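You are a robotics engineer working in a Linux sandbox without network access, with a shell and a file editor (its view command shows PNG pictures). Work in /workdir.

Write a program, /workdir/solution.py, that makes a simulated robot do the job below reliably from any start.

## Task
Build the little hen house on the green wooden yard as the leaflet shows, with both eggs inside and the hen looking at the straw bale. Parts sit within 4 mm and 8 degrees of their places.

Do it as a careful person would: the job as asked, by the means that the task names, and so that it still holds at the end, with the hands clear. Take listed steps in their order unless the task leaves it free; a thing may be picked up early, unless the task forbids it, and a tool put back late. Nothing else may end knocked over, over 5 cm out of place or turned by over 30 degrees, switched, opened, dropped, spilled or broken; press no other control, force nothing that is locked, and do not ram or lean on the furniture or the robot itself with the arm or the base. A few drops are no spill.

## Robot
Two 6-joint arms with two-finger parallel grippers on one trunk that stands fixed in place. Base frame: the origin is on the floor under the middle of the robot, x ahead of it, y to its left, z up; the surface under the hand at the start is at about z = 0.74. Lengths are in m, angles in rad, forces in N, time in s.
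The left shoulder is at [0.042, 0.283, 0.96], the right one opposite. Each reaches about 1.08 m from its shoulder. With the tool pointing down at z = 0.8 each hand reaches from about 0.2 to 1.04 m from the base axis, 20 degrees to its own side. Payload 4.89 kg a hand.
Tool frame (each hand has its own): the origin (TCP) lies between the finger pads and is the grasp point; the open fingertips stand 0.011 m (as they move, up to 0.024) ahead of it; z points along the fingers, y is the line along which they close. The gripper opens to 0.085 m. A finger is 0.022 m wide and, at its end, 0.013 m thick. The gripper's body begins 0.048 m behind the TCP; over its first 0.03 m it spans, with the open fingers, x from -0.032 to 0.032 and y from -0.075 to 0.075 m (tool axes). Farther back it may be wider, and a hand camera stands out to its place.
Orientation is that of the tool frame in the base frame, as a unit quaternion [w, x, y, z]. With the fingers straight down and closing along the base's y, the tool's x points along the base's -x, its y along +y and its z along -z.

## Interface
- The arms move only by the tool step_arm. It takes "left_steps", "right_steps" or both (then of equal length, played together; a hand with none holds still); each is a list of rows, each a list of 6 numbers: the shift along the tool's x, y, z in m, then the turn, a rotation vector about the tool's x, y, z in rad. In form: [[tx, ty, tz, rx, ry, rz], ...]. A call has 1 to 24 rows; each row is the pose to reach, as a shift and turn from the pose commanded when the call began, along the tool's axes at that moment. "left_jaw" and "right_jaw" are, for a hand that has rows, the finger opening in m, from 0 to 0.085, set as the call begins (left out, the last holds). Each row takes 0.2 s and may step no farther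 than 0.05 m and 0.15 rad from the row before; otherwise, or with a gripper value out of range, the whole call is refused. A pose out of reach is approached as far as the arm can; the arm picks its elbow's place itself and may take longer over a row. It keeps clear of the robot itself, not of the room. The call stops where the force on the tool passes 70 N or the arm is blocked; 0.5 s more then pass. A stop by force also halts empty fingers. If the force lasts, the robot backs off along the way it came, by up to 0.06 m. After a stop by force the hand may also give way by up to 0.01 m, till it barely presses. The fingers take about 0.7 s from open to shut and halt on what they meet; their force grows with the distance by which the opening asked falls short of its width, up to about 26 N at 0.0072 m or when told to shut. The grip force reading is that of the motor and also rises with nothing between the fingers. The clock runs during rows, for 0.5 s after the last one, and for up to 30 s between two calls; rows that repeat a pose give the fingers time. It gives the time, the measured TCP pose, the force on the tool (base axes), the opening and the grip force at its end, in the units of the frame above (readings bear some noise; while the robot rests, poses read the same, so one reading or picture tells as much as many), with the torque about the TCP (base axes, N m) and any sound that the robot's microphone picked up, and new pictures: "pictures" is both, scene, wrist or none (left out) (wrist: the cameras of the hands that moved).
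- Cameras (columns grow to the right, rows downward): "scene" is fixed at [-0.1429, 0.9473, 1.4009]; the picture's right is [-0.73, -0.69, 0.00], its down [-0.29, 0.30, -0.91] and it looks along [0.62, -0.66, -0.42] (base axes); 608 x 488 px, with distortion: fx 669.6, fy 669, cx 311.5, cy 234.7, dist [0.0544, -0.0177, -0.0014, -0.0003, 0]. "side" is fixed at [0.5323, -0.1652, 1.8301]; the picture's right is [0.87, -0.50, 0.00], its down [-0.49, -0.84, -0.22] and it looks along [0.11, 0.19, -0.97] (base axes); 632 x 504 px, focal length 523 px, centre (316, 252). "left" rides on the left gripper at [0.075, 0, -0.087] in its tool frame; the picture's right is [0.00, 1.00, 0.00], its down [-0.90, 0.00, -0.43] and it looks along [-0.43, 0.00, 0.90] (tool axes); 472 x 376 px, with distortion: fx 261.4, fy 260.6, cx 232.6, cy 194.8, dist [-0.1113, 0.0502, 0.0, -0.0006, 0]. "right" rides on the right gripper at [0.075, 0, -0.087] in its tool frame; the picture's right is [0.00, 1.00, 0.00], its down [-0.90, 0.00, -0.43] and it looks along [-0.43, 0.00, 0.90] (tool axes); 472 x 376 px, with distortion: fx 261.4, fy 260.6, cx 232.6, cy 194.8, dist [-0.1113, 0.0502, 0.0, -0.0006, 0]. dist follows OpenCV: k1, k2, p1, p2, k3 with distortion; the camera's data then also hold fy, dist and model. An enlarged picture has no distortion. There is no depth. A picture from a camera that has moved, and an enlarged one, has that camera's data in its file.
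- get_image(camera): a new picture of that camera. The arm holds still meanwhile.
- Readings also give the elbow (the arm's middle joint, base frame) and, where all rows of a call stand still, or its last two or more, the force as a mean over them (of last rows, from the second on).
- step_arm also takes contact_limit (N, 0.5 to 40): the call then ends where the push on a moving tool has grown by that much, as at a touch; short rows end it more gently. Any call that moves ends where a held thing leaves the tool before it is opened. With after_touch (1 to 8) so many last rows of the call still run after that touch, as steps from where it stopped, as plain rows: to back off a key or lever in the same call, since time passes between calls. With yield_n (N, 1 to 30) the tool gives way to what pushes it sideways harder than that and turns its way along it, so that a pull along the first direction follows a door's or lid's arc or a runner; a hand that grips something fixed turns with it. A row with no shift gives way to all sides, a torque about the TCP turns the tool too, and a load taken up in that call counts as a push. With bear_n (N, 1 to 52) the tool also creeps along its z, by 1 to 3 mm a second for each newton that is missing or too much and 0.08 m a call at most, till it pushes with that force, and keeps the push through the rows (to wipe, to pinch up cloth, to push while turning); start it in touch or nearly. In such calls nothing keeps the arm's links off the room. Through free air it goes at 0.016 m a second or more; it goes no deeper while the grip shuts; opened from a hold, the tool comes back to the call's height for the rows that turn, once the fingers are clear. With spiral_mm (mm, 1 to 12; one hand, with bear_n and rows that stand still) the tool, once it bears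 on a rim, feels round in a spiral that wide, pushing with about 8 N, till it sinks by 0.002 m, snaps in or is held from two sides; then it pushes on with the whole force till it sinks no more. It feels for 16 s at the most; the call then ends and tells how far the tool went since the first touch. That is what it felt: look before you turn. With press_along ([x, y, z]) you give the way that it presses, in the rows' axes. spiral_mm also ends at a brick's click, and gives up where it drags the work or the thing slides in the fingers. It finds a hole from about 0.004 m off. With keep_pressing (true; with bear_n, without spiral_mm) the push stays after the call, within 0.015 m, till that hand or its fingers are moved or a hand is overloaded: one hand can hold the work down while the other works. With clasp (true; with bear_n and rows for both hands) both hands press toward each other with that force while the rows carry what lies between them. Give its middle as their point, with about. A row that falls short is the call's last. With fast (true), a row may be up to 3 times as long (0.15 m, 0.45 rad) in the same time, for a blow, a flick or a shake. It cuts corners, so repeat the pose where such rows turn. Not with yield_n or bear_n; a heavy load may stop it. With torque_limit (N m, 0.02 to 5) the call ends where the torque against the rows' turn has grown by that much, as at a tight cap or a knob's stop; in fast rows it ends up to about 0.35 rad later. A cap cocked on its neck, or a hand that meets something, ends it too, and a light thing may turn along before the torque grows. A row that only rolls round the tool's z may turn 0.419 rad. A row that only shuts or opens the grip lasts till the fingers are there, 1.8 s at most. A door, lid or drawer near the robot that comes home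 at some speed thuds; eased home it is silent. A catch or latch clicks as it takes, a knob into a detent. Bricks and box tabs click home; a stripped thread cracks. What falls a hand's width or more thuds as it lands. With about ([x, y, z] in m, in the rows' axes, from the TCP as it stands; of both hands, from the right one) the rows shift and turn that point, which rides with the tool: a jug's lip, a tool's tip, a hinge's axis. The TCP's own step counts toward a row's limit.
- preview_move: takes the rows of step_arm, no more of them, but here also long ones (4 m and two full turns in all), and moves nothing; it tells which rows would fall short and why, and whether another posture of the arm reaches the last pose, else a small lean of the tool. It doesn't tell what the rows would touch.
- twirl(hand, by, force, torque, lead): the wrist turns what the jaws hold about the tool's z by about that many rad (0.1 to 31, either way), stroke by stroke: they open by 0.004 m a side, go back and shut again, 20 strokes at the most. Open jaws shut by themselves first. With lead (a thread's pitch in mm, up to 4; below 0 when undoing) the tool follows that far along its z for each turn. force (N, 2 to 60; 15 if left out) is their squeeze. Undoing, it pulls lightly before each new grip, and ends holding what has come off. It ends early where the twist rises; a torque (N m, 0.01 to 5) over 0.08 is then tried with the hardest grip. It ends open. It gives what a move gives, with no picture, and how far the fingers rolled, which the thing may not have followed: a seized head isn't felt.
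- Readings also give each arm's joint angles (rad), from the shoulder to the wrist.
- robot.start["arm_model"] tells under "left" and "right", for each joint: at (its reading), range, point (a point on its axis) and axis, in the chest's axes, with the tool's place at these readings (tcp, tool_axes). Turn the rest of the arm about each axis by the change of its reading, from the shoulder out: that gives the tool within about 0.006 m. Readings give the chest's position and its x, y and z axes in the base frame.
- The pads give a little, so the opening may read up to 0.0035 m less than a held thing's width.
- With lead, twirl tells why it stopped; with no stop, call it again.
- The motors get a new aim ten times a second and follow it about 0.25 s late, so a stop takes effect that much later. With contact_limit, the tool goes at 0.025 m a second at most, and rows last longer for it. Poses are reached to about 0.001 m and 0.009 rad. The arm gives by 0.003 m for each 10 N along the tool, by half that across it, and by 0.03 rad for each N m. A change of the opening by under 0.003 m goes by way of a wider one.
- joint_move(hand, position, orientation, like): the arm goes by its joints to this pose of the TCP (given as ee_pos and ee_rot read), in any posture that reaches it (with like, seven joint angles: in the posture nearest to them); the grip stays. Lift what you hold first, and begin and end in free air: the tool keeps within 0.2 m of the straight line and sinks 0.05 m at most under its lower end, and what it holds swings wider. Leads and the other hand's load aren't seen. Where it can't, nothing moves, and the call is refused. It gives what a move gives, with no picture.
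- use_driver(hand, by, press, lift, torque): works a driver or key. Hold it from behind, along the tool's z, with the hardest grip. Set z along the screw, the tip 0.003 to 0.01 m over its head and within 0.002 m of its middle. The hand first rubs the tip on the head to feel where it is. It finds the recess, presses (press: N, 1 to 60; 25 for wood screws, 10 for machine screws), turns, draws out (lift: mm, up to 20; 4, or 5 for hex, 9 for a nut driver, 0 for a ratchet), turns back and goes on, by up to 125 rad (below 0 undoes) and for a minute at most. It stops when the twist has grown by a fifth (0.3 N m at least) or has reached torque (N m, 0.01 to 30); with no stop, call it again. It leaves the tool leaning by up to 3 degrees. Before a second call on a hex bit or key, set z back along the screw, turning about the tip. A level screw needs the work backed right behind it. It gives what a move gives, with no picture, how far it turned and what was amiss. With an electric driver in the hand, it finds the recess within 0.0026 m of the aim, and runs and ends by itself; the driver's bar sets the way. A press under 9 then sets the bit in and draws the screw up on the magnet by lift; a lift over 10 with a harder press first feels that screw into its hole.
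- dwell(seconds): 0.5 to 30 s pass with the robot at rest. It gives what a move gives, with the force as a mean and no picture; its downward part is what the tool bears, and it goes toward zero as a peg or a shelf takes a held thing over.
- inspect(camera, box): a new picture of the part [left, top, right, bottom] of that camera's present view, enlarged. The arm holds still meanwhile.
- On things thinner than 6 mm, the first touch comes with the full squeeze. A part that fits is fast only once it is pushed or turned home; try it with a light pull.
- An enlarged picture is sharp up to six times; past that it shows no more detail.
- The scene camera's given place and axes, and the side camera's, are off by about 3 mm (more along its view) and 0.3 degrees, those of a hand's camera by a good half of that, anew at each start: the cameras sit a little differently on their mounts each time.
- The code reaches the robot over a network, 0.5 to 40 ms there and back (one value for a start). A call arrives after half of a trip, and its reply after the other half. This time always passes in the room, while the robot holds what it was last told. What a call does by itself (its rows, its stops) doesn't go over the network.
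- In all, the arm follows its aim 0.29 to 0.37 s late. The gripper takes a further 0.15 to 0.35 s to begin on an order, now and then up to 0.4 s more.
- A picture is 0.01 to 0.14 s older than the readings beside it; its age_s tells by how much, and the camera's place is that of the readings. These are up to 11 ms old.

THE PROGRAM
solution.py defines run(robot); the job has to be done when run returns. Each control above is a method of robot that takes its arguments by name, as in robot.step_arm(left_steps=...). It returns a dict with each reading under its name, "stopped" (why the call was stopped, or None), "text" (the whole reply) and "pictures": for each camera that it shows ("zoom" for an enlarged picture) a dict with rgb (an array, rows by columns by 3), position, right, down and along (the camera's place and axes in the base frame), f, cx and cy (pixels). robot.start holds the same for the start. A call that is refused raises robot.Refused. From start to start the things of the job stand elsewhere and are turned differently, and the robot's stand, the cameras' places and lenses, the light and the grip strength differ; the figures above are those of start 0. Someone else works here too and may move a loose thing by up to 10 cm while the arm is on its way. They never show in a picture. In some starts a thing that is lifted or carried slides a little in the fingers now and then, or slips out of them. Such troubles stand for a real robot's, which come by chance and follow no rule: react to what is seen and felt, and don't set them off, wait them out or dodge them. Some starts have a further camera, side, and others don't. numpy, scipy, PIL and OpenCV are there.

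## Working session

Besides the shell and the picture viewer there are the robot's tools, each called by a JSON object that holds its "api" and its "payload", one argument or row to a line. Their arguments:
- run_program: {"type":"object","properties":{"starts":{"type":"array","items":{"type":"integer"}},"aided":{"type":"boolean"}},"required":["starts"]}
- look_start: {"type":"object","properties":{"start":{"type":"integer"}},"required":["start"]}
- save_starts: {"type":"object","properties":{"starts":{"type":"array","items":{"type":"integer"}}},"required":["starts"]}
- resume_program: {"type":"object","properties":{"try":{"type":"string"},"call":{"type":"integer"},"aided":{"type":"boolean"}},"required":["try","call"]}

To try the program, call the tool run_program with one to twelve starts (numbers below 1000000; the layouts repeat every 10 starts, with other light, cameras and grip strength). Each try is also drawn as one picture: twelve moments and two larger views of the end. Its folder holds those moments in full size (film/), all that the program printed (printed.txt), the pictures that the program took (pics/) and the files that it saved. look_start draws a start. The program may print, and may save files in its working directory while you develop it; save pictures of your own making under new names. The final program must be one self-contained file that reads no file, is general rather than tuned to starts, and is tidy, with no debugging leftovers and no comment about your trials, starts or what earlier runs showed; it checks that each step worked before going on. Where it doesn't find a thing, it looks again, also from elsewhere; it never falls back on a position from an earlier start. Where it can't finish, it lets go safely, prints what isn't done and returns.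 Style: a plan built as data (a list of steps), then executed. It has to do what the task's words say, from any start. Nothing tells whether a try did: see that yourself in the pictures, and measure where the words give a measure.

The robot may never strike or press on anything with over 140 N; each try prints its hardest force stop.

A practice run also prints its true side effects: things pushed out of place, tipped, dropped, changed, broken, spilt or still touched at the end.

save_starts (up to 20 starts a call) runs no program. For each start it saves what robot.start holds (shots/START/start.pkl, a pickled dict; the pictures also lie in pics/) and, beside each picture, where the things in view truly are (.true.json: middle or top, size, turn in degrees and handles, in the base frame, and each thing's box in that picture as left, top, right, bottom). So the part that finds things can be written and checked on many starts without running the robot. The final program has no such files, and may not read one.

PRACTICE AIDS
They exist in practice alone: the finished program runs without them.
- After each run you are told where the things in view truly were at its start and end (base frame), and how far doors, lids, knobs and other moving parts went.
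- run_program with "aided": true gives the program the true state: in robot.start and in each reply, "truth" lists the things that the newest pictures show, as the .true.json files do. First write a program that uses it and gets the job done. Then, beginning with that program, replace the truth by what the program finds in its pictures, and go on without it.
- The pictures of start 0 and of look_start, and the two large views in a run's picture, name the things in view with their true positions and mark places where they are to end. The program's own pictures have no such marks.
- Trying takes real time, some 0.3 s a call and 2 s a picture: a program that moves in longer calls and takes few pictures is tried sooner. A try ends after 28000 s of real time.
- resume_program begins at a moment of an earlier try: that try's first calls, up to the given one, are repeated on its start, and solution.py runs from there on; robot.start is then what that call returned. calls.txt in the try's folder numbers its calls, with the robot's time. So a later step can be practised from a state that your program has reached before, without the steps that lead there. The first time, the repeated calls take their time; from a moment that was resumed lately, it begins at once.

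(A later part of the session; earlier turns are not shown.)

```bash
cd /workdir; cat src/30_vision.py
```

```text
# ---------------------------------------------------------------- pictures

# Typical tints of each colour: (red - green, yellow - blue) as shares of the brightness.
TINTS = {GREEN: [(-0.13, 0.12), (-0.25, 0.2)], BLUE: [(-0.11, -0.14)], GREY: [(0.005, -0.015)],
         WOOD: [(0.03, 0.09), (0.08, 0.125), (0.095, 0.155)], PINK: [(0.14, 0.01), (0.19, 0.025)],
         YELLOW: [(0.02, 0.25), (0.085, 0.26), (0.11, 0.33)], ORANGE: [(0.165, 0.17), (0.18, 0.23), (0.25, 0.28), (0.36, 0.19)]}


def shade_table():
    """For each colour and tint number, how likely the tint is to be that colour. The last number stands for darkness."""
    tints = np.array(list(itertools.product(np.linspace(-0.4, 0.6, 100), repeat=2)))
    apart = np.array([norm(tints[:, None] - TINTS[colour]).min(1) for colour in range(ANY)])
    weight = np.exp((apart.min(0) - apart) / 0.012)
    table = np.c_[weight / weight.sum(0), np.full(ANY, 0.45)]
    return np.vstack([table, np.ones(table.shape[1])]).astype(np.float32)


SHADES = shade_table()
YARD_PAINT = np.array([0.675, 1.0, 0.54])
PALE_WOOD = 0.183   # the two shares of a tint add up to less than this on the kit's wood, and to more on the table's
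DICE = np.random.default_rng(0)


def tint_numbers(rgb):
    red, green, blue = np.moveaxis(rgb, -1, 0)
    total = red + green + blue + 0.03
    a, b = (np.clip((v / total + 0.4) * 99 + 0.5, 0, 99).astype(np.int16) for v in (red - green, (red + green) / 2 - blue))
    return np.where(total < 0.3, 10000, 100 * a + b)


class View:
    """An undistorted picture, where it was taken from (the axes are right, down and along) and the hands at the time."""

    def __init__(self, picture, matrix, camera, hands=(), gains=1.0):
        self.pose, self.camera, self.hands = matrix, camera, list(hands)
        self.f, self.middle = picture['f'], np.array([picture['cx'], picture['cy']]) - 0.5
        self.rgb = np.asarray(picture['rgb'] * (gains / 255), np.float32)
        self.size = np.array(self.rgb.shape[1::-1])
        if picture.get('dist') is not None:
            lens, plain = (np.array([[self.f, 0, self.middle[0]], [0, fy, self.middle[1]], [0, 0, 1]])
                           for fy in (picture['fy'], self.f))
            self.rgb = cv2.undistort(self.rgb, lens, np.array(picture['dist']), None, plain)
        self.rgb = cv2.GaussianBlur(self.rgb, (0, 0), 0.8)

    @property
    def eye(self):
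        return self.pose[:3, 3]

    def scale(self, point):
        """Pixels per metre at a point."""
        return self.f / norm(point - self.eye)

    def project(self, points):
        local = (np.asarray(points) - self.eye) @ self.pose[:3, :3]
        return self.f * local[..., :2] / np.maximum(local[..., 2:], 1e-3) + self.middle

    def rays(self, pixels):
        flat = (np.asarray(pixels) - self.middle) / self.f
        return unit(np.concatenate([flat, np.ones_like(flat[..., :1])], -1)) @ self.pose[:3, :3].T

    def holds(self, pixels, border=0):
        return np.all((pixels >= border) & (pixels <= self.size - 1 - border), axis=-1)

    def sample(self, image, pixels):
        return cv2.remap(image, pixels.astype(np.float32), None, cv2.INTER_LINEAR, borderMode=cv2.BORDER_REPLICATE)

    def lookup(self, image, pixels):
        column, row = np.moveaxis(np.clip(pixels + 0.5, 0, self.size - 1).astype(int), -1, 0)
        return image[row, column]

    def depths(self, things):
        """How far off the given things and the hands are at each pixel."""
        coarse = np.dstack(np.meshgrid(*[np.arange(1.5, length, 4) for length in self.size]))
        depth = cast(things + self.hands, self.eye, self.rays(coarse.reshape(-1, 2)))[0].reshape(coarse.shape[:2])
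        return cv2.resize(np.minimum(depth, 9).astype(np.float32), tuple(self.size), interpolation=cv2.INTER_NEAREST)

    def covered(self, things):
        """The pixels on or next to the given things and the hands."""
        return cv2.dilate((self.depths(things) < 9).astype(np.uint8), np.ones((9, 9))) > 0


def white_balance(views):
    """The gains for red, green and blue under which the yard's paint shows its true colour in some views of it."""
    paint = np.vstack([view.rgb[SHADES[GREEN, tint_numbers(view.rgb)] > 0.9] for view in views])
    return YARD_PAINT / np.median(paint / paint[:, 1:2], axis=0)


def views_of(thing, views):
    return [view for view in views if view.holds(view.project(thing.centre), -0.5 * thing.shape.radius * view.scale(thing.centre))]


# ---------------------------------------------------------------- fitting outlines to pictures

def outline(thing, view, scene, count):
    """Points on a thing's visible edges, their normals in the picture, the colours on either side, and their spacing."""
    eye = apply(inverse(thing.pose), view.eye)
    segments = []
    for solid in thing.shape.solids:
        one, other = (solid.normals @ eye + solid.offsets > 0)[solid.sides.T]
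        sharp = np.einsum('ij,ij->i', *solid.normals[solid.sides.T]) < 0.85
        segments += [solid.edges[(one != other) | (one & sharp)]] + [hole.edges for hole in solid.holes]
    segments = apply(thing.pose, np.concatenate(segments))
    ends = view.project(segments)
    lengths = np.minimum(norm(ends[:, 1] - ends[:, 0]), 2000) + 1e-9
    total = np.cumsum(np.r_[lengths, 0])
    step = max(4.0, total[-1] / count)
    marks = np.arange(step / 2, total[-1], step)
    which = np.searchsorted(total, marks)
    share = ((total[which] - marks) / lengths[which])[:, None]
    points = segments[which, 0] * share + segments[which, 1] * (1 - share)
    normals = unit(ends[which, 1] - ends[which, 0]) @ np.array([[0.0, 1.0], [-1.0, 0.0]])
    inside = view.holds(view.project(points), 6)
    points, normals = points[inside], normals[inside]
    pixels, reach = view.project(points), norm(points - view.eye)
    rays = view.rays(np.vstack([pixels - 1.5 * normals, pixels + 1.5 * normals]))
    seen = cast([thing] + [other for other in scene if other is not thing] + view.hands, view.eye, rays)
    depth, owner, colour, facing = (a.reshape(2, len(points), *a.shape[1:]) for a in seen)
    behind, leeway = np.minimum(depth, 9) - reach, 2 * MM + 8 * reach / view.f
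    own = (owner == 0) & (np.abs(behind) < leeway)
    hits = rays.reshape(facing.shape) * np.minimum(depth, 9)[..., None]
    stepped = np.abs(((hits[0] - hits[1]) * facing).sum(2)).max(0) > 1.5 * MM
    differs = (colour[0] != colour[1]) | ((facing[0] * facing[1]).sum(1) < 0.85) | stepped
    keep = own.any(0) & (behind.min(0) > -leeway) & differs
    return points[keep], normals[keep], colour[:, keep], step


class Edges:
    """How well the picture matches each outline point of a thing, at each offset along the point's normal."""

    def __init__(self, thing, view, scene, search, count=700):
        self.thing, self.view, self.scale = thing, view, view.scale(thing.centre)
        self.points, self.normals, colours, self.spacing = outline(thing, view, scene, count)
        self.local = apply(inverse(view.pose), self.points)
        self.reach = int(np.clip(search * self.scale, 3, 70)) + 4
        self.offsets = np.arange(-self.reach, self.reach + 1)
        self.usable = len(self.points) >= 8
        if not self.usable:
            return
        along = self.normals[:, None, ::-1] * (1, -1)
        pixels = view.project(self.points)[:, None] + self.normals[:, None] * self.offsets[:, None]
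        strip = sum(view.sample(view.rgb, pixels + along * k) for k in (-1.5, 0, 1.5)) / 3
        self.slope = norm(np.gradient(strip, axis=1)) / (strip.mean(2) + 0.25)
        peak = (self.slope >= np.roll(self.slope, 1, 1)) & (self.slope > np.roll(self.slope, -1, 1))
        peak[:, :3] = peak[:, -3:] = False
        self.match = peak * view.holds(pixels) * self.slope ** 2 / (self.slope ** 2 + 0.035 ** 2)
        tints = tint_numbers(strip)
        for here, across, aside in ((colours[0], colours[1], 3), (colours[1], colours[0], -3)):
            beside = np.roll(tints, aside, 1)
            telling = (here == ANY) & ~np.isin(across, (GREY, WOOD, ANY))
            agreement = SHADES[here[:, None], beside] - 0.6 * telling[:, None] * SHADES[across[:, None], beside]
            self.match *= np.minimum(0.25 + 1.2 * agreement, 1)

    def motion(self, frame):
        """Pixels along each normal for a twist of the points, given in a frame."""
        flat = self.local[:, :2] / self.local[:, 2:]
        gradient = np.c_[self.normals, -(self.normals * flat).sum(1)] * self.view.f / self.local[:, 2:]
        gradient = gradient @ self.view.pose[:3, :3].T @ frame[:3, :3]
        return np.c_[gradient, np.cross(apply(inverse(frame), self.points), gradient)]

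    def nearest(self, expected, spread):
        """The offset of the likeliest edge near the expected one, and how far it is to be trusted."""
        likely = self.match / (1 + ((self.offsets - expected[:, None]) / spread) ** 2) ** 2
        rows, best = np.arange(len(likely)), np.clip(likely.argmax(1), 1, 2 * self.reach - 1)
        left, top, right = (self.slope[rows, best + k] for k in (-1, 0, 1))
        fine = np.clip(0.5 * (right - left) / np.maximum(2 * top - left - right, 1e-6), -0.5, 0.5)
        return self.offsets[best] + fine, likely[rows, best]

    def support(self, offsets, spread):
        """The summed match for each row of offsets, where an edge counts within about a spread of pixels."""
        width = max(spread, 1.0)
        blurred = self.match @ np.exp(-0.5 * ((self.offsets[:, None] - self.offsets) / width) ** 2)
        columns = np.clip(offsets + self.reach + 0.5, 0, 2 * self.reach).astype(int)
        return np.minimum(blurred, 1)[np.arange(len(self.points)), columns].sum(1)


@dataclass(eq=False)
class Unknown:
    """A pose to be found. It may differ from its first value by about `slack` along the axes of `frame`."""
    frame: np.ndarray
    slack: np.ndarray
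    things: list = ()
    views: list = ()
    twist: np.ndarray = field(default_factory=lambda: np.zeros(6))

    def advance(self, step):
        self.twist = self.twist + step
        change = pose(step[:3], from_rotvec(step[3:]))
        for thing in self.things:
            thing.pose = squared(self.frame @ change @ inverse(self.frame) @ thing.pose)
        for view in self.views:
            view.pose = view.pose @ change

    def motion(self, edges):
        if edges.thing in self.things:
            return edges.motion(self.frame)
        return -edges.motion(edges.view.pose) if edges.view in self.views else None


def slack(shifts, turns):
    """Likely errors, from mm and degrees."""
    return np.r_[np.broadcast_to(shifts, 3) * MM, np.broadcast_to(turns, 3) * DEG]


def edges_of(things, views, scene, search, count=700):
    every = (Edges(thing, view, scene, search, count) for thing in things for view in views_of(thing, views))
    return [edges for edges in every if edges.usable]


def fit(things, views, scene, unknowns, searches):
    """Adjusts the unknowns till the things' outlines lie on the pictures' edges; searches are in mm."""
    stiffness = np.concatenate([1 / unknown.slack ** 2 for unknown in unknowns])
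    for search in searches:
        blocks = []
        for edges in edges_of(things, views, scene, 2 * search * MM):
            motions = {k: motion for k, unknown in enumerate(unknowns) if (motion := unknown.motion(edges)) is not None}
            blocks.append((edges, [6 * k + i for k in motions for i in range(6)], np.hstack(list(motions.values()))))
        step, so_far = np.zeros(len(stiffness)), np.concatenate([unknown.twist for unknown in unknowns])
        for spread in search * MM * np.geomspace(1, 0.4, 6):
            normal, right = np.diag(stiffness), -stiffness * so_far
            for edges, columns, motion in blocks:
                width = max(spread * edges.scale, 1.0)
                offset, weight = edges.nearest(motion @ step[columns], width)
                weighted = motion.T * (weight / (1 + len(weight) / 60) / (0.3 + 0.25 * width ** 2))
                normal[np.ix_(columns, columns)] += weighted @ motion
                right[columns] += weighted @ offset
            step = np.linalg.solve(normal, right)
        for k, unknown in enumerate(unknowns):
            unknown.advance(step[6 * k:6 * k + 6])


def align(thing, views, scene, unknown):
    """Tries many twists within the unknown's slack, and takes the one under which most outline points meet edges."""
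    span = unknown.slack[:3].max() + unknown.slack[3:].max() * thing.shape.radius * 0.6
    strips = [(edges, edges.motion(unknown.frame)) for edges in edges_of([thing], views, scene, 2.5 * span, 250)]
    count = sum(len(edges.points) for edges, _ in strips) + 1
    twists = np.zeros((1, 6))
    for size in (1, 0.5, 0.25, 0.12):
        twists = np.vstack([twists, twists[DICE.integers(len(twists), size=700)] + DICE.normal(size=(700, 6)) * unknown.slack * size])
        score = sum(edges.support(twists @ motion.T, 0.3 * size * span * edges.scale) for edges, motion in strips) / count
        twists = twists[np.argsort(0.006 * norm(twists / unknown.slack) ** 2 - score)[:25]]
    unknown.advance(twists[0])


@dataclass
class Likeness:
    """share: from 0 to 1, how well the pictures bear a pose out; weight: the mm of outline for it, less those against."""
    share: float
    weight: float

    @property
    def refutes(self):
        return self.share < 0.2 and self.weight < -15


def likeness(thing, views, scene):
    strips = edges_of([thing], views, scene, 2 * MM, 400)
    found = [edges.nearest(np.zeros(len(edges.points)), max(2.0, 0.8 * MM * edges.scale))[1] for edges in strips]
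    if not found:
        return Likeness(0.0, 0.0)
    lengths = np.concatenate([np.full(len(edges.points), edges.spacing / edges.scale / MM) for edges in strips])
    colours, agreement = [], []
    for edges in strips:
        corners = np.clip(edges.view.project(thing.corners), 0, edges.view.size - 1)
        pixels = DICE.uniform(corners.min(0), corners.max(0), (500, 2))
        others = [other for other in scene if other is not thing] + edges.view.hands
        _, owner, colour, _ = cast([thing] + others, edges.view.eye, edges.view.rays(pixels))
        counted = (owner == 0) & (colour != ANY)
        main = SHADES[thing.shape.colour, tint_numbers(edges.view.lookup(edges.view.rgb, pixels))]
        colours += list(colour[counted])
        agreement += list(np.where(colour == thing.shape.colour, main, 1 - main)[counted])
    colours, agreement, found = np.array(colours), np.array(agreement), np.concatenate(found)
    filled = min([(agreement[colours == c].sum() + 5) / ((colours == c).sum() + 5) / (0.85 if c == thing.shape.colour else 0.5)
                  for c in set(colours)] + [1])
    return Likeness(filled * found.sum() / (len(found) + 10), (filled * found - 0.35) @ lengths)


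def measure(thing, views, scene, leeway, axes=np.eye(3)):
    """Corrects a thing's pose from pictures, by about the leeway along the axes at most, and tells how well it then fits."""
    unknown = Unknown(pose(thing.centre, axes), leeway, [thing])
    align(thing, views, scene, unknown)
    fit([thing], views, scene, [unknown], (1.5, 0.7))
    return likeness(thing, views, scene)


# ---------------------------------------------------------------- searching pictures

def flat_guesses(shape, views, scene, centre, extent, yaws):
    """Likely poses of a thing that stands level, from the rim of its face at the height of `centre`."""
    cell, body = 2.5 * MM, shape.solids[0]
    level = 0.0 if shape is LEAFLET else body.high[2]
    grid = centre + np.dstack(np.meshgrid(*[np.arange(-half, half, cell) for half in extent], [0]))
    ways = ring(1, sides=16)
    total, seen = np.zeros((16, *grid.shape[:2]), np.float32), np.full(grid.shape[:2], 0.3, np.float32)
    for view in views:
        pixels = view.project(grid)
        clear = view.holds(pixels, 4) & (view.lookup(view.depths(scene), pixels) > norm(grid - view.eye) - 0.01)
        clear = cv2.erode(clear.astype(np.uint8), np.ones((5, 5)))
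        flat = view.sample(cv2.GaussianBlur(view.rgb, (0, 0), 0.3 * cell * view.f / (view.eye[2] - centre[2])), pixels)
        down, right, _ = np.gradient(flat) / (flat.mean(2, keepdims=True) + 0.25)
        slopes = np.array([norm(right * x + down * y) for x, y in ways[:8]])
        slopes = np.maximum(slopes - np.roll(slopes, 4, 0), 0)
        shade = SHADES[shape.colour, tint_numbers(flat)]
        for k, step in enumerate((2 * ways[:, ::-1]).round().astype(int)):
            inner, outer = np.roll(shade, step, (0, 1)), np.roll(shade, -step, (0, 1))
            total[k] += clear * slopes[k % 8] / (slopes[k % 8] + 0.1) * inner * (1 - outer * (shape.colour != WOOD))
        seen += clear
    evidence = [cv2.GaussianBlur(layer / seen, (0, 0), 0.9) for layer in total]
    rim = []
    for piece in (body, *body.holes):
        for a, b in piece.edges[np.all(np.abs(piece.edges[..., 2] - level) < 1e-6, axis=1)]:
            outward = unit(np.cross(b - a, Z))
            outward *= np.sign(outward @ (a - piece.centre)) * (1 if piece is body else -1)
            count = int(norm(b - a) / (12 * MM))
            rim += [(a + (b - a) * (k + 0.5) / count, outward) for k in range(count)]
    points, normals = np.array(rim).transpose(1, 0, 2)
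    border = int(norm(points).max() / cell) + 2
    evidence, (height, width), peaks = np.pad(evidence, ((0, 0), (border, border), (border, border))), seen.shape, []
    for yaw in yaws:
        steps = (apply(turn(Z, yaw), points) / cell).round().astype(int) + border
        layers = ((heading(normals.T) + yaw) / 22.5).round().astype(int) % 16
        score = sum(evidence[k, y:y + height, x:x + width] for k, (x, y, _) in zip(layers, steps))
        for _ in range(3):
            row, column = np.unravel_index(score.argmax(), score.shape)
            peaks.append((-score[row, column], pose(grid[row, column] - level * Z) @ turn(Z, yaw)))
            cv2.circle(score, (int(column), int(row)), 12, 0, -1)
    return distinct([matrix for _, matrix in sorted(peaks, key=lambda peak: peak[0])], 25 * MM, 15, 4)


def distinct(poses, distance, degrees, count, twins=(np.eye(4),)):
    """The first few of the poses that differ from each other."""
    kept, copies = [], np.zeros((0, 4, 4))
    for matrix in poses:
        cosines = (np.einsum('kij,ij->k', copies[:, :3, :3], matrix[:3, :3]) - 1) / 2
        if not np.any((norm(copies[:, :3, 3] - matrix[:3, 3]) < distance) & (cosines > np.cos(degrees * DEG))):
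            kept.append(matrix)
            copies = np.vstack([copies, matrix @ np.array(twins)])
            if len(kept) == count:
                break
    return kept


class Blots:
    """The patches of a colour in a view that the known things, and the grey floor beyond them, don't account for."""

    def __init__(self, view, colour, scene):
        self.view, self.depth = view, view.depths(scene)
        alike = [thing for thing in scene if any(solid.colour == colour for solid in thing.shape.solids)]
        holders = [thing for thing in alike if thing.shape in SEATS]
        known, on_holder = view.covered([thing for thing in alike if thing not in holders]), view.covered(holders)
        if (on_holder & ~known).any():
            brightness = view.rgb.sum(2)
            known |= on_holder & (brightness < 1.35 * np.median(brightness[on_holder & ~known]))
        if colour == GREY:
            known |= ~cv2.erode((self.depth < 9).astype(np.uint8), np.ones((9, 9))).astype(bool)
        coloured = SHADES[colour, tint_numbers(view.rgb)] > 0.5
        if colour == WOOD:
            smooth = cv2.GaussianBlur(view.rgb, (0, 0), 2)
            coloured &= smooth @ (1.5, -0.5, -1) < PALE_WOOD * smooth.sum(2)
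            coloured = cv2.morphologyEx(coloured.astype(np.uint8), cv2.MORPH_OPEN, np.ones((7, 7))) > 0
        self.mask, self.unsure = coloured & ~known, coloured & known
        self.distance = cv2.distanceTransform((~self.mask).astype(np.uint8), cv2.DIST_L2, 3)

    def misfit(self, points, tolerance):
        """From 0 where a point falls on a patch to 1 where it is well off; 0.5 where the view can't tell."""
        pixels, reach = self.view.project(points), norm(points - self.view.eye)
        hidden = ~self.view.holds(pixels) | (self.view.lookup(self.depth, pixels) < reach - 5 * MM)
        off = np.minimum(self.view.lookup(self.distance, pixels) * reach / self.view.f / tolerance, 1)
        return np.where(hidden | self.view.lookup(self.unsure, pixels), np.minimum(off, 0.5), off)

    def patch(self, points):
        """The pixels of the patches that most of the points fall on."""
        labels = cv2.connectedComponents(self.mask.astype(np.uint8))[1]
        pixels = self.view.project(points)
        counts = np.bincount(self.view.lookup(labels, pixels) * self.view.holds(pixels))
        return np.argwhere(np.isin(labels, 1 + np.flatnonzero(counts[1:] > 0.08 * len(points))))[:, ::-1]


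def spread_out(points, count):
    """Some of the points, as far from each other as may be."""
    chosen, apart = [], norm(points - points.mean(0))
    for _ in range(min(count, len(points))):
        chosen.append(points[apart.argmax()])
        apart = np.minimum(apart, norm(points - chosen[-1])) if len(chosen) > 1 else norm(points - chosen[-1])
    return np.array(chosen)


def colour_spots(part, blots, centre, extent):
    """Clouds of points around `centre`, which is at the table's height, where the views agree on the part's colour."""
    points = []
    for blot in blots:
        pixels = np.argwhere(blot.mask)[:, ::-1]
        if len(pixels):
            rays = blot.view.rays(pixels[DICE.integers(len(pixels), size=min(len(pixels), 4000))])
            heights = centre[2] + np.minimum(DICE.exponential(0.04, len(rays)), 0.2)
            points += list(blot.view.eye + rays * ((heights - blot.view.eye[2]) / np.minimum(rays[:, 2], -0.05))[:, None])
    points = np.reshape(points, (-1, 3))
    points = points[np.all(np.abs(points - centre)[:, :2] < extent, axis=1)]
    misfits = np.array([blot.misfit(points, 3 * MM) for blot in blots])
    seen = (misfits < 0.5).sum(0)
    points = points[((misfits == 1).sum(0) <= 0.25 * seen) & (seen >= 2)]
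    spots = []
    while len(points) >= 10 and len(spots) < 5:
        near = norm(points - points[DICE.integers(len(points), size=40), None]) < 1.2 * part.radius
        spots.append(points[near[near.sum(1).argmax()]])
        points = points[norm(points - spots[-1].mean(0)) > 1.3 * part.radius]
    return [spot for spot in spots if len(spot) >= 10]


def resting_turns(part, count):
    """Rotations of a part: half of them lay it on a face of its hull, the others are any at all."""
    hull = ConvexHull(part.corners)
    sides = part.corners[hull.simplices]
    areas = norm(np.cross(sides[:, 1] - sides[:, 0], sides[:, 2] - sides[:, 0]))
    downs = hull.equations[DICE.choice(len(areas), count // 2, p=areas / areas.sum()), :3] + DICE.normal(size=(count // 2, 3)) * 0.03
    lying = from_rotvec(np.outer(DICE.uniform(-np.pi, np.pi, len(downs)), Z)) @ from_rotvec(swing(unit(downs), -Z))
    return np.concatenate([lying, Rotation.random(count // 2, random_state=DICE).as_matrix()])


def colour_guesses(part, blots, spot, floor):
    """Likely poses of a part, lying in any way, that cover a spot of its colour and no more."""
    probes = spread_out(np.vstack([Shape(solid).wire for solid in part.solids if solid.colour == part.colour]), 40) - part.centre
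    ways, hull = ring(1, sides=12), part.corners[ConvexHull(part.corners).vertices] - part.centre
    patches = sorted([(blot, blot.patch(spot)) for blot in blots], key=lambda pair: -len(pair[1]))[:4]
    patches = [(blot, (pixels @ ways.T).max(0)) for blot, pixels in patches if len(pixels)]
    turns = resting_turns(part, 3000)
    centres = spot.mean(0) + DICE.normal(size=(len(turns), 3)) * 0.15 * part.radius
    centres[::2, 2] = floor + 4 * MM - (turns[::2, 2] @ hull.T).min(1)
    for size in (1, 0.7, 0.5, 0.35, 0.25, 0.15, 0.1, 0.0):
        points = centres[:, None] + probes @ turns.transpose(0, 2, 1)
        tolerance = 2 * MM + (0.1 + 0.4 * size) * part.radius
        height = centres[:, 2] + (turns[:, 2] @ hull.T).min(1) - floor
        cost = 20 * np.maximum(-height, 0) + np.maximum(height - 0.01, 0)
        for blot, reach in patches:
            uncovered = (reach - (blot.view.project(points) @ ways.T).max(1)) / blot.view.scale(spot.mean(0))
            cost += (blot.misfit(points, tolerance).mean(1) + 0.5 * np.clip(uncovered / tolerance, 0, 1).mean(1)) / len(patches)
        best = [pose(centres[k], turns[k]) for k in np.argsort(cost)[:500]]
        best = np.array(distinct(best, 0.4 * part.radius, 30, 25, [pose(rotation=twin[:3, :3]) for twin in part.twins]))
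        parents = np.r_[np.arange(len(best)), (DICE.uniform(size=1200) ** 1.5 * len(best)).astype(int)]
        twists = DICE.normal(size=(len(parents), 6)) * size * np.repeat([0.12 * part.radius, 0.2], 3)
        twists[:len(best)] = 0
        centres, turns = best[parents, :3, 3] + twists[:, :3], from_rotvec(twists[:, 3:]) @ best[parents, :3, :3]
    return [matrix @ shift(*-part.centre) for matrix in best[:6]]


def rated(things, views, scene, leeway, axes=np.eye(3)):
    """The things, each corrected from the pictures, with their likenesses; the best borne out comes first."""
    return sorted([(thing, measure(thing, views, scene, leeway, axes)) for thing in things], key=lambda pair: -pair[1].weight)


def level_candidates(shape, views, scene, centre, extent, yaws):
    """Where a thing that stands level may be, with the face that has its rim at the height of `centre`."""
    leeway = slack(3, 2) if isinstance(shape, Part) else slack((3, 3, 2), (0.01, 0.01, 1.5))
    guesses = flat_guesses(shape, views, scene, centre, extent, yaws)
    return rated([Thing(shape, guess) for guess in guesses], views, scene, leeway)


def loose_candidates(part, views, scene, centre, extent):
    """Where a loose part may be, around a `centre` at the table's height."""
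    if part.colour == WOOD:
        lying = level_candidates(part, views, scene, centre + 16 * MM * Z, extent, np.arange(-90, 90, 3))
        if lying[0][1].share > 0.5:
            return lying
    blots = [Blots(view, part.colour, scene) for view in views]
    guesses = [guess for spot in colour_spots(part, blots, centre, extent)[:3]
               for guess in colour_guesses(part, blots, spot, centre[2])]
    return rated([Thing(part, guess) for guess in guesses], views, scene, slack(1 + 0.04 * part.radius / MM, 7))


def seated_parts(holder, views, scene, stock):
    """Which parts of a stock stand in a holder's slots. They hide each other, so each slot is judged again with the others filled."""
    seats = [Thing(part, holder.pose @ seat) for part, seats in SEATS[holder.shape].items() for seat in seats]
    slots = distinct([shift(*seat.pose[:2, 3]) for seat in seats], 20 * MM, 1, len(seats))
    options = [[seat for seat in seats if norm((seat.pose - slot)[:2, 3]) < 20 * MM] for slot in slots]
    ratings = [[] for _ in slots]
    for index in 2 * list(range(len(slots))):
        others = scene + [rating[0][0] for k, rating in enumerate(ratings) if rating and k != index]
        every = rated(options[index], views, others, slack((1.2, 1.2, 0.6), 1.4))
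        options[index] = [thing for thing, seen in every if seen.share > 0.03][:5]
        ratings[index] = [(thing, seen.weight + 1) for thing, seen in every if seen.share > 0.35]
    best = [[next((pair for pair in rating if pair[0].shape is part), (None, 0)) for part in stock] for rating in ratings]
    chosen = linear_sum_assignment(np.array([[weight for _, weight in row] for row in best]), maximize=True)
    return [best[slot][index][0] for slot, index in zip(*chosen) if best[slot][index][0]]
```

```bash
cd /workdir; cat dev/debug.py dev/dv.py dev/t16.py dev/e4.py dev/e6.py dev/lg2.sh dev/ed.py; ls runs | tail -30
```

```text
# ======== DEV ONLY: logging ========
import time, pickle, os, traceback
np.set_printoptions(precision=2, suppress=True, linewidth=200)
_T0 = time.time(); _LOG = open('log.txt', 'w', buffering=1); _N = [0]; _B = [None]; _D = [0]
os.makedirs('ov', exist_ok=True)
def _nm(s): return getattr(s, 'name', None) or ([k for k, v in globals().items() if v is s] + ['?'])[0]
def _log(*a):
    b = _B[0]
    _LOG.write('%4.0f/%4.0f ' % (b.arms[0].body.reply['clock'] if b else 0, time.process_time()) + ' ' * _D[0] + ' '.join(str(x) for x in a) + '\n')
def _rel(m):
    b = _B[0]; m = inverse(b.yard.pose) @ m if b and b.yard else m
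    return '%s tilt %.1f yaw %.1f' % ((m[:3, 3] / MM).round(1), angle(m[:3, 2], Z), heading(m[:3, 0]))
def _overlay(view, things, scene):
    im = (np.clip(view.rgb, 0, 1) * 255).astype(np.uint8)
    for t in things:
        for p in view.project(outline(t, view, list(scene) + list(things), 350)[0]):
            cv2.circle(im, tuple(np.round(p * 8).astype(int)), 5, (255, 0, 0) if t.shape.colour not in (ORANGE, PINK) else (0, 255, 255), -1, cv2.LINE_AA, 3)
    return im
def _save(tag, things, views, scene):
    if not views: return ''
    _N[0] += 1; name = 'ov/%03d_%s' % (_N[0], tag.replace(' ', '_'))
    ims = [_overlay(v, things, scene) for v in views[:12]]; cols = min(4, len(ims)); h, w = ims[0].shape[:2]
    W = np.zeros((h * ((len(ims) + cols - 1) // cols), w * cols, 3), np.uint8)
    for k, i in enumerate(ims): W[k // cols * h:k // cols * h + h, k % cols * w:k % cols * w + w] = i[:h, :w]
    cv2.imwrite(name + '.jpg', W[..., ::-1], [cv2.IMWRITE_JPEG_QUALITY, 88])
    pack = lambda ts: [([k for k, v in globals().items() if v is t.shape and k.isupper()] + [None])[0] for t in ts]
    pickle.dump(dict(things=list(zip(pack(things), [t.pose for t in things])), scene=list(zip(pack(scene), [t.pose for t in scene])),
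        views=[dict(png=cv2.imencode('.webp', (np.clip(v.rgb, 0, 1) * 255 + .5).astype(np.uint8), [cv2.IMWRITE_WEBP_QUALITY, 97])[1], pose=v.pose, f=v.f, middle=v.middle, camera=v.camera,
                    hands=[(round(2000 * h.shape.solids[1].low[1]), h.pose) for h in v.hands]) for v in views]), open(name + '.pkl', 'wb'))
    return name
_inside = [0]; _measure, _rated, _fit = measure, rated, fit
def measure(thing, views, scene, leeway, axes=np.eye(3)):
    before = Thing(thing.shape, thing.pose); _inside[0] += 1
    r = _measure(thing, views, scene, leeway, axes); _inside[0] -= 1
    if not _inside[0]:
        _log('measure', _nm(thing.shape), 'share %.2f w %.0f' % (r.share, r.weight), 'moved', (thing.centre - before.centre) @ axes / MM, difference(thing.pose, before.pose)[3:] @ axes / DEG, _rel(thing.pose), _save(_nm(thing.shape), [thing], views, scene))
    return r
def rated(things, views, scene, leeway, axes=np.eye(3)):
    _inside[0] += 1; r = _rated(things, views, scene, leeway, axes); _inside[0] -= 1
    if r: _log('rated', [(_nm(t.shape)[:4], round(l.weight), round(float(l.share), 2)) for t, l in r[:5]], _rel(r[0][0].pose), _save('r_' + _nm(r[0][0].shape), [r[0][0]], views, scene) if len(set(t.shape for t in things)) == 1 and things[0].shape not in (POST,) else '')
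    return r
def fit(things, views, scene, unknowns, searches):
    _fit(things, views, scene, unknowns, searches)
    if not _inside[0]: _log('fit', *[np.r_[u.twist[:3] / MM, u.twist[3:] / DEG] for u in unknowns], _save('fit', things, views, scene))
_likeness = likeness
def likeness(thing, views, scene):
    r = _likeness(thing, views, scene)
    if not _inside[0]: _log('like', _nm(thing.shape), '%.2f %.0f' % (r.share, r.weight))
    return r
def _wrap(cls, name, show=lambda *a, **k: '', after=None):
    f = getattr(cls, name)
    def g(self, *a, **k):
        _log(name, show(self, *a, **k)); _D[0] += 1
        try: r = f(self, *a, **k)
        except Trouble as t: _log('TROUBLE', t); raise
        finally: _D[0] -= 1
        if after: _log(name, '->', after(self, r))
        return r
    setattr(cls, name, g)
def _tell(t): return 'lean %.0f>%.0f cam %.0f' % (angle(t[:3, 2], -Z), heading(t[:3, 2]), heading(t[:3, 0]))
for _n in ('find_yard', 'follow_yard', 'recover', 'find_lost', 'review', 'hand_over', 'put_aside', 'finish'): _wrap(Builder, _n)
_wrap(Builder, 'survey', after=lambda s, r: [(_nm(t.shape), _rel(t.pose)) for t in s.fixed[3:]] + [t.shape.name[:4] for t in s.loose])
_wrap(Builder, 'find', lambda s, p, *a: p.name, lambda s, r: r)
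_wrap(Builder, 'build', lambda s, step: '======== ' + step.name + ' call %d' % _CALLS[0])
_wrap(Builder, 'pick_up', lambda s, p, **k: '%s cost %.0f(%.0f) w %.0f tip %s %s' % (p.arm.side, p.cost, p.grasp.cost, p.grasp.width / MM, (apply(p.grasp.tool, (0, 0, tip_depth(p.grasp.width))) / MM).round(), _tell(p.tool)), lambda s, r: 'width %.1f' % (r.width / MM))
_wrap(Builder, 'gauge', after=lambda s, r: '%.1f' % (r / MM))
_wrap(Builder, 'insert', lambda s, a, t: _tell(t), lambda s, r: r)
_CALLS = [0]; _follow = Arm.follow
def _f(self, poses, jaw=None, rest=0, **o):
    z0 = self.tool; r = _follow(self, poses, jaw, rest, **o); rep = self.body.reply
    if o.get('contact_limit') == 4 and not r: _log('reach', self.side[0], 'off aim', difference(self.aim, self.tool)[:3] @ self.tool[:3, :3] / MM)
    if r or (self.held and o):
        _log('move', self.side[0], {k: v for k, v in o.items() if k != 'press_along'}, 'tip' if self.held else 'tool', _rel(self.tool @ self.held.pose if self.held else self.tool), 'F', rep[self.side + '_ft_force'], 'w %.1f' % (self.width / MM), (rep['stopped'] or '').split('): ', 1)[-1].replace("the force on the tool changed by as much as was asked; the commanded pose now lies on the row's line, as far along as the tool got", 'CONTACT'))
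    if 'out of reach' in rep['text'] or 'sound' in rep['text'] or 'heard' in rep['text']: _log('TEXT', [l for l in rep['text'].split('\n') if ': [' not in l and not l.startswith(('clock', 'left_', 'right_'))])
    return r
Arm.follow = _f
class _Abort(Exception): pass
_LIMIT = [3600, 4500]
class _Counting:
    def __init__(self, robot): self.r = robot; self.start = robot.start; self.Refused = robot.Refused
    def __getattr__(self, n):
        def g(**k):
            if _B[0] and (_B[0].arms[0].body.reply['clock'] > _LIMIT[0] or time.time() - _T0 > _LIMIT[1] or os.path.exists('/workdir/STOP')): raise _Abort()
            _CALLS[0] += 1; return getattr(self.r, n)(**k)
        return g
_key = lambda t: (next(k for k, v in globals().items() if v is t.shape and k.isupper()), t.pose)
_build = Builder.build
def _b(self, step):
    pickle.dump(dict(fixed=[_key(t) for t in self.fixed], loose=[_key(t) for t in self.loose], built={n: _key(t) for n, t in self.built.items()}, clock=self.arms[0].body.reply['clock'],
        arms=[(a.aim, a.jaw, a.mount, a.gains, _key(a.held) if a.held else None, self.sources.get(a)) for a in self.arms]), open('state_%04d.pkl' % _CALLS[0], 'wb'))
    return _build(self, step)
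Builder.build = _b
def _restore(robot, folder):
    import glob
    first = pickle.load(open(folder + '/start.pkl', 'rb')); now = robot.start
    f = min(glob.glob(folder + '/state_*.pkl'), key=lambda f: abs(pickle.load(open(f, 'rb'))['clock'] - now['clock'])); s = pickle.load(open(f, 'rb'))
    c = _Counting(robot); c.start = first; b = Builder(c); mk = lambda k: Thing(globals()[k[0]], k[1])
    if 'left_ee_pos' not in now: now = robot.dwell(seconds=0.5); _CALLS[0] += 1
    b.arms[0].body.reply = now; _CALLS[0] += int(f[-8:-4]); pickle.dump(first, open('start.pkl', 'wb'))
    b.fixed, b.loose, b.built = [mk(k) for k in s['fixed']], [mk(k) for k in s['loose']], {n: mk(k) for n, k in s['built'].items()}; b.yard = b.fixed[0]
    for a, (aim, jaw, mount, gains, held, src) in zip(b.arms, s['arms']): a.aim, a.jaw, a.mount, a.gains, a.held, b.sources[a] = aim, jaw, mount, gains, mk(held) if held else None, src
    return b
def run(robot):
    cv2.setNumThreads(1)
    if 'RESUME' in globals(): b = _B[0] = _restore(robot, RESUME); b.recover = lambda: delattr(b, 'recover')
    else: pickle.dump(dict(robot.start), open('start.pkl', 'wb')); b = _B[0] = Builder(_Counting(robot))
    try:
        (EXPERIMENT(b) if 'EXPERIMENT' in globals() else b.work()); b.finish()
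    except _Abort: print('DEV ABORT')
    except Exception: _log(traceback.format_exc()); raise
    finally:
        for n, t in b.built.items(): _log('END', n, (t.centre - apply(b.yard.pose @ STEPS[n].place, t.shape.centre)) / MM, '%.1f' % turn_between(t.pose, b.yard.pose @ STEPS[n].place))
        _log('yard', b.yard.pose[:3, 3] / MM if b.yard else None, 'real %.0f' % (time.time() - _T0), 'calls', _CALLS[0], 'MB', __import__('resource').getrusage(0).ru_maxrss // 1024)
import pickle,glob,sys,time,os
for _f in sorted(glob.glob('/workdir/src/*.py')): exec(compile(open(_f).read(),_f,'exec'))
np.set_printoptions(precision=2,suppress=True,linewidth=200)
def camera_pose(p): return squared(pose(p['position'], np.c_[p['right'], p['down'], p['along']]))
def quat2R(q): return Rotation.from_quat([q[1],q[2],q[3],q[0]]).as_matrix()
def overlay(view,things,scene=(),scale=1,count=2500):
    im=cv2.resize((np.clip(view.rgb,0,1)*255).astype(np.uint8),None,fx=scale,fy=scale,interpolation=cv2.INTER_CUBIC)
    for t in things:
        pts=outline(t,view,list(scene)+list(things),count)[0]
        for p in ((view.project(pts)+0.5)*scale-0.5): cv2.circle(im,tuple(np.round(p*8).astype(int)),6,(255,0,0) if t.shape.colour not in(ORANGE,PINK) else (0,255,255),-1,cv2.LINE_AA,3)
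    return im
def sheet_png(ims,out='/workdir/v/m.png',cols=4):
    w=max(i.shape[1] for i in ims);h=max(i.shape[0] for i in ims);cols=min(cols,len(ims))
    W=np.zeros((h*((len(ims)+cols-1)//cols),w*cols,3),np.uint8)
    for k,i in enumerate(ims): W[k//cols*h:k//cols*h+i.shape[0],k%cols*w:k%cols*w+i.shape[1]]=i
    cv2.imwrite(out,W[...,::-1])
MOUNTS={'left':MOUNT.copy(),'right':MOUNT.copy()}
def tool_of(p,h): return pose(p['reply'][h+'_ee_pos'],quat2R(p['reply'][h+'_ee_rot']))
def load(f,h=None):
    p=pickle.load(open(f if f.endswith('pkl') else f+'.pkl','rb')); h=h or p['side']; hands=[]
    if h+'_ee_pos' in p['reply']:
        tool=pose(p['reply'][h+'_ee_pos'],camera_pose(p)[:3,:3]@MOUNT[:3,:3].T)
        hands=[hand_at(tool_of(p,s),p['reply'][s+'_width']) for s in('left','right')]
    else: tool=camera_pose(p)@inverse(shift(0,0,-0.0015*(h=='right'))@MOUNT)
    v=View(p,tool@MOUNTS[h],h,hands); v.p=p; v.tool=tool; return v
def rectify(v,frame,xr,zr,s=0.1,grid=10):
    X_,Z_=np.meshgrid(np.arange(*xr,s),np.arange(zr[1],zr[0],-s))
    px=v.project(apply(frame,np.dstack([X_,0*X_,Z_])*MM))
    im=(np.clip(v.sample(v.rgb,px),0,1)*255).astype(np.uint8)
    for x in range(int(np.ceil(xr[0]/grid))*grid,xr[1],grid):
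        u=int((x-xr[0])/s); im[::3,u]=(0,255,255); cv2.putText(im,str(x),(u+2,10),0,.4,(0,0,255))
    for z in range(int(np.ceil((zr[0]+1)/grid))*grid,zr[1],grid):
        u=int((zr[1]-z)/s); im[u,::3]=(0,255,255); cv2.putText(im,str(z),(0,u-2),0,.4,(0,0,255))
    return im
def dataset(n):
    """views of a survey run, with calibrated mounts"""
    D=glob.glob(f'/workdir/runs/01[01]_start{n}')[0]+'/'
    truth=pickle.load(open(D+'truth.pkl','rb')); truth=truth['things'] if isinstance(truth,dict) else truth
    H,m=pickle.load(open(D+'cal.pkl','rb')); MOUNTS.update(m)
    names=[os.path.basename(f)[:-4] for f in sorted(glob.glob(D+'*.pkl')) if 'truth' not in f and 'cal.' not in f]
    return H,{k:load(D+k) for k in names},truth
NAMES={'grooved post':(POST,0),'plain wall':(PLAIN_WALL,0),'window wall':(WINDOW_WALL,0),'doorway wall':(DOOR_WALL,0),'ceiling frame':(FRAME,90),'roof gable':(GABLE,0),'hen house roof':(ROOF,90),'nesting block':(NEST,90),'wooden egg':(EGG,0)}
def truth_things(H,tr):
    out=[Thing(YARD,H),Thing(TRAY,H@shift(-.081,-.336,-.0255)),Thing(WALL_RACK,H@shift(.083,-.280,-.0255)),Thing(POST_RACK,H@shift(-.0025,.177,-.0255)),
         Thing(HEN,H@shift(-.117,-.370,-.0215)@turn(Z,-90))]
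    for t in tr:
        if t['name'] in NAMES: s,y=NAMES[t['name']]; out.append(Thing(s,shift(*t['centre'])@turn(Z,t['yaw']+y)@shift(*-s.centre)))
    return out
def nm(s): return getattr(s,'name',None) or [k for k,v in globals().items() if v is s][0]
def scene_of(n):
    H,l=pickle.load(open('/workdir/dev/scenes.pkl','rb'))[n]
    return H,[Thing(globals()[k],p) for k,p in l]
def fake_body():
    class R: start=pickle.load(open('/workdir/shots/0/start.pkl','rb'))
    return Body(R)
def tell(t): return 'lean %2.0f>%4.0f cam %4.0f'%(angle(t[:3,2],-Z),heading(t[:3,2]),heading(t[:3,0]))
def load_ov(f):
    d=pickle.load(open(f,'rb')); vs=[]
    for v in d['views']:
        o=View.__new__(View); o.rgb=cv2.imdecode(v['png'],1).astype(np.float32)/255; o.pose=v['pose']; o.f=v['f']; o.middle=v['middle']; o.camera=v['camera']
        o.size=np.array(o.rgb.shape[1::-1]); o.hands=[hand_at(p,w*MM) for w,p in v['hands']]; vs.append(o)
    mk=lambda l:[Thing(globals()[k],p) for k,p in l if k]
    return mk(d['things']),mk(d['scene']),vs
def restore(folder,call):
    class R: start=pickle.load(open(folder+'/start.pkl','rb'))
    b=Builder(R); s=pickle.load(open(folder+'/state_%04d.pkl'%call,'rb')); mk=lambda k: Thing(globals()[k[0]],k[1])
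    b.fixed,b.loose,b.built=[mk(k) for k in s['fixed']],[mk(k) for k in s['loose']],{n:mk(k) for n,k in s['built'].items()}; b.yard=b.fixed[0]
    for a,(aim,jaw,mount,gains,held,src) in zip(b.arms,s['arms']):
        a.jaw,a.mount,a.gains,a.held=jaw,mount,gains,mk(held) if held else None; put(a,aim,jaw)
    return b
def put(a,tool,w):
    r=a.body.reply=dict(a.body.reply); a.aim=tool; r[a.side+'_ee_pos']=tool[:3,3]; r[a.side+'_ee_rot']=np.roll(Rotation.from_matrix(tool[:3,:3]).as_quat(),1); r[a.side+'_width']=w
def rel(b,m):
    m=inverse(b.yard.pose)@m; return '%s tilt %.1f yaw %.1f'%((m[:3,3]/MM).round(1),angle(m[:3,2],Z),heading(m[:3,0]))
def pic_view(run,name,b,side):
    import json
    d=json.load(open(f'/workdir/runs/{run}/pics/{name}.json')); d['rgb']=cv2.imread(f'/workdir/runs/{run}/pics/{name}.png')[...,::-1].copy()
    a=b.arms[side=='right']; tool=camera_pose(d)@inverse(shift(0,0,-0.0015*(side=='right'))@MOUNT)
    return View(d,tool@a.mount,side,[hand_at(tool,OPEN)],a.gains)
def upgrade(b):
    if not any(t.shape is SIDE_TABLE for t in b.fixed): b.fixed.append(Thing(SIDE_TABLE,b.yard.pose))
    return b
exec(open('/workdir/dev/dv.py').read())
cv2.setNumThreads(1)
b=upgrade(restore('/workdir/runs/'+sys.argv[1],int(sys.argv[2]))); step=b.to_do[0] if len(sys.argv)<5 else STEPS[sys.argv[4]]; what=sys.argv[3]
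place=Thing(step.part,b.place(step)); high=Thing(step.part,shift(z=step.part.drop)@place.pose)
def show(p,t=None): return '%s cost %.0f(%.0f) w %.0f tip %s z %s y %s %s'%(p.arm.side[0],p.cost,p.grasp.cost,p.grasp.width/MM,(apply(p.grasp.tool,(0,0,tip_depth(p.grasp.width)))/MM).round(),p.grasp.tool[:3,2].round(2),p.grasp.tool[:3,1].round(2),tell(p.tool))
for thing in [t for t in b.loose if t.shape is step.part]:
    print(step.name,rel(b,thing.pose)); t0=time.process_time()
    for k,tag,things,n,h in (('d','direct',[thing,place],1,grasps),('h','high',[thing,high],3,grasps),('p','pick',[thing],8,grasps),('g','grab',[thing],8,grabs),('l','place',[place],8,grasps)):
        if k not in what: continue
        ps=best_picks(b.arms,things,b.scene,n,h)
        for p in ps: print(' ',tag,show(p))
        if k in 'pg' and 'r' in what:
            r=relay(ps,place,b.meeting_spots(),b.scene); print('  relay',r and [show(p) for p in r])
        print('  cpu',time.process_time()-t0)
def _load_state(b, f):
    s = pickle.load(open(f, 'rb')); mk = lambda k: Thing(globals()[k[0]], k[1])
    b.fixed, b.loose, b.built = [mk(k) for k in s['fixed']], [mk(k) for k in s['loose']], {n: mk(k) for n, k in s['built'].items()}; b.yard = b.fixed[0]
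    for a, (aim, jaw, mount, gains, held, src) in zip(b.arms, s['arms']): a.mount, a.gains = mount, gains
def EXPERIMENT(b):
    import glob
    _load_state(b, sorted(glob.glob('/workdir/runs/013_start48/state_*'))[0])
    left, arm = b.arms
    thing = min((t for t in b.loose if t.shape is WINDOW_WALL), key=lambda t: t.centre[1])
    tool = lambda: min((thing.pose @ tw @ shift_mm(z=34 + 24.5) @ DOWN for tw in about_z(2)), key=lambda m: m[0, 0])
    b.park(left); b.travel(arm, tool() @ shift(z=-STANDOFF), 0.011)
    measure(thing, [arm.view(thing.corners)], b.scene, slack((2, 2, 0.7), (1.2, 1.2, 3)))
    _log('watch', b.watch(left, [thing], [], [arm.now, arm.posture(tool(), 0.011)]))
    for rep in range(4):
        arm.settle(tool() @ shift(z=-STANDOFF), 1.2 * MM)
        stopped = arm.slide(arm.aim @ shift(z=STANDOFF), pace=0.004, contact_limit=4)
        _log(stopped, _rel(arm.tool), arm.body.reply['text'].replace('\n', ' | ')[-400:])
        if stopped:
            for k in range(4):
                arm.slide(arm.aim @ shift(z=0.001), rest=2); r = arm.body.reply
                _log(_rel(arm.tool), r['right_ft_force'], r['right_ft_torque'])
            pts = np.vstack([thing.corners, arm.tool[:3, 3] + 0.04 * Z])
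            _save('contact', [thing, hand_at(arm.tool, arm.width)], [arm.view(pts), left.view(pts)], b.scene)
        arm.slide(arm.aim @ shift(z=-STANDOFF), pace=0.008, rest=2)
    b.finish = lambda: None
_START = int(os.getcwd().split('start')[-1]); _RNG = np.random.default_rng(_START); _LIMIT[:] = 5200, 6600
_SETS = [['left egg', 'back gable', 'hen'], ['right egg', 'front gable', 'hen'], ['left egg', 'back wall', 'front gable'],
         ['right egg', 'back right post', 'front gable'], ['right egg', 'right wall', 'back gable']]
_TODROP = set(globals().get('DROPS') or _SETS[_START % 5]); _ARMED = [None]; _STEP = [None]
_b2 = Builder.build
def _b3(self, step):
    _STEP[0] = step
    if self.troubles[step] >= 6:
        _log('DEV SKIP', step.name); print('DEV SKIP', step.name)
        self.built[step.name] = Thing(step.part, self.place(step)); self.unseen.add(step.name)
        for a in self.arms:
            if a.held: self.put_aside(a)
        return
    return _b2(self, step)
Builder.build = _b3
_g2 = Builder.grip
def _g3(self, pick, *a):
    _g2(self, pick, *a)
    if _STEP[0].name in _TODROP: _TODROP.remove(_STEP[0].name); _ARMED[0] = [pick.arm.aim[2, 3] + _RNG.uniform(0.04, 0.1), int(_RNG.integers(5, 11))]
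Builder.grip = _g3
_f2 = Arm.follow
def _f3(self, poses, jaw=None, rest=0, **o):
    if _ARMED[0] and self.held:
        for i, p in enumerate(poses):
            _ARMED[0][1] -= not o
            if p[2, 3] > _ARMED[0][0] or _ARMED[0][1] < 0:
                _ARMED[0] = None
                if i: _f2(self, poses[:i], **o)
                _log('DEV DROP', self.held.shape.name, _rel(self.tool @ self.held.pose)); print('DEV DROP', self.held.shape.name)
                _f2(self, poses[i:i + 4], jaw=self.width + 0.008); _f2(self, [self.aim], jaw=0, rest=1)
                self.body.reply['stopped'] = 'the held thing left the tool'
                return True
    return _f2(self, poses, jaw, rest, **o)
Arm.follow = _f3
#!/bin/bash
# terse log: dev/lg2.sh run from n
grep -v "^.\{10\} *like\|  fit \[\|follow_yard\|find_lost\| recover\| review\|reach [lr]" runs/$1/log.txt | awk '/ review /{r=1} {print}' | sed "s/{'contact_limit': \([0-9]*\)}/cl\1/; s/  */ /g; s/ov\///; s/F \[[^]]*\] //; s/moved \[[^]]*\] \[[^]]*\] //; s/'//g" | awk -v p="$2" -v n="${3:-60}" '$0~p&&!s{s=1} s&&c++<n' | cut -c1-${W:-170}
def sub(f,a,b,n=1):
    f=F(f); s=open(f).read(); assert s.count(a)>=1,(f,a); assert n==0 or s.count(a)==1,('many',f,a); open(f,'w').write(s.replace(a,b))
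def F(f):
    import glob
    return f if '/' in f else glob.glob(f'/workdir/src/{f}*')[0]
def redef(f,name,new):
    """replace a def/class (any indent) by name"""
    import re
    f=F(f); L=open(f).read().split('\n')
    i=next(k for k,l in enumerate(L) if re.match(r'\s*(def|class) %s\b'%name,l)); ind=len(L[i])-len(L[i].lstrip())
    j=i+1
    while j<len(L) and (not L[j].strip() or len(L[j])-len(L[j].lstrip())>ind): j+=1
    while not L[j-1].strip(): j-=1
    L[i:j]=new.strip('\n').split('\n') if new.strip() else []
    open(f,'w').write('\n'.join(L))
013_start48
013_start50
014_start48
015_start48
016_start51
016_start52
016_start53
016_start55
016_start57
016_start59
016_start64
016_start66
017_start70
017_start71
017_start72
017_start73
017_start74
017_start75
017_start76
017_start77
017_start78
017_start79
018_start80
018_start81
018_start82
018_start83
018_start84
018_start85
018_start86
018_start87
```

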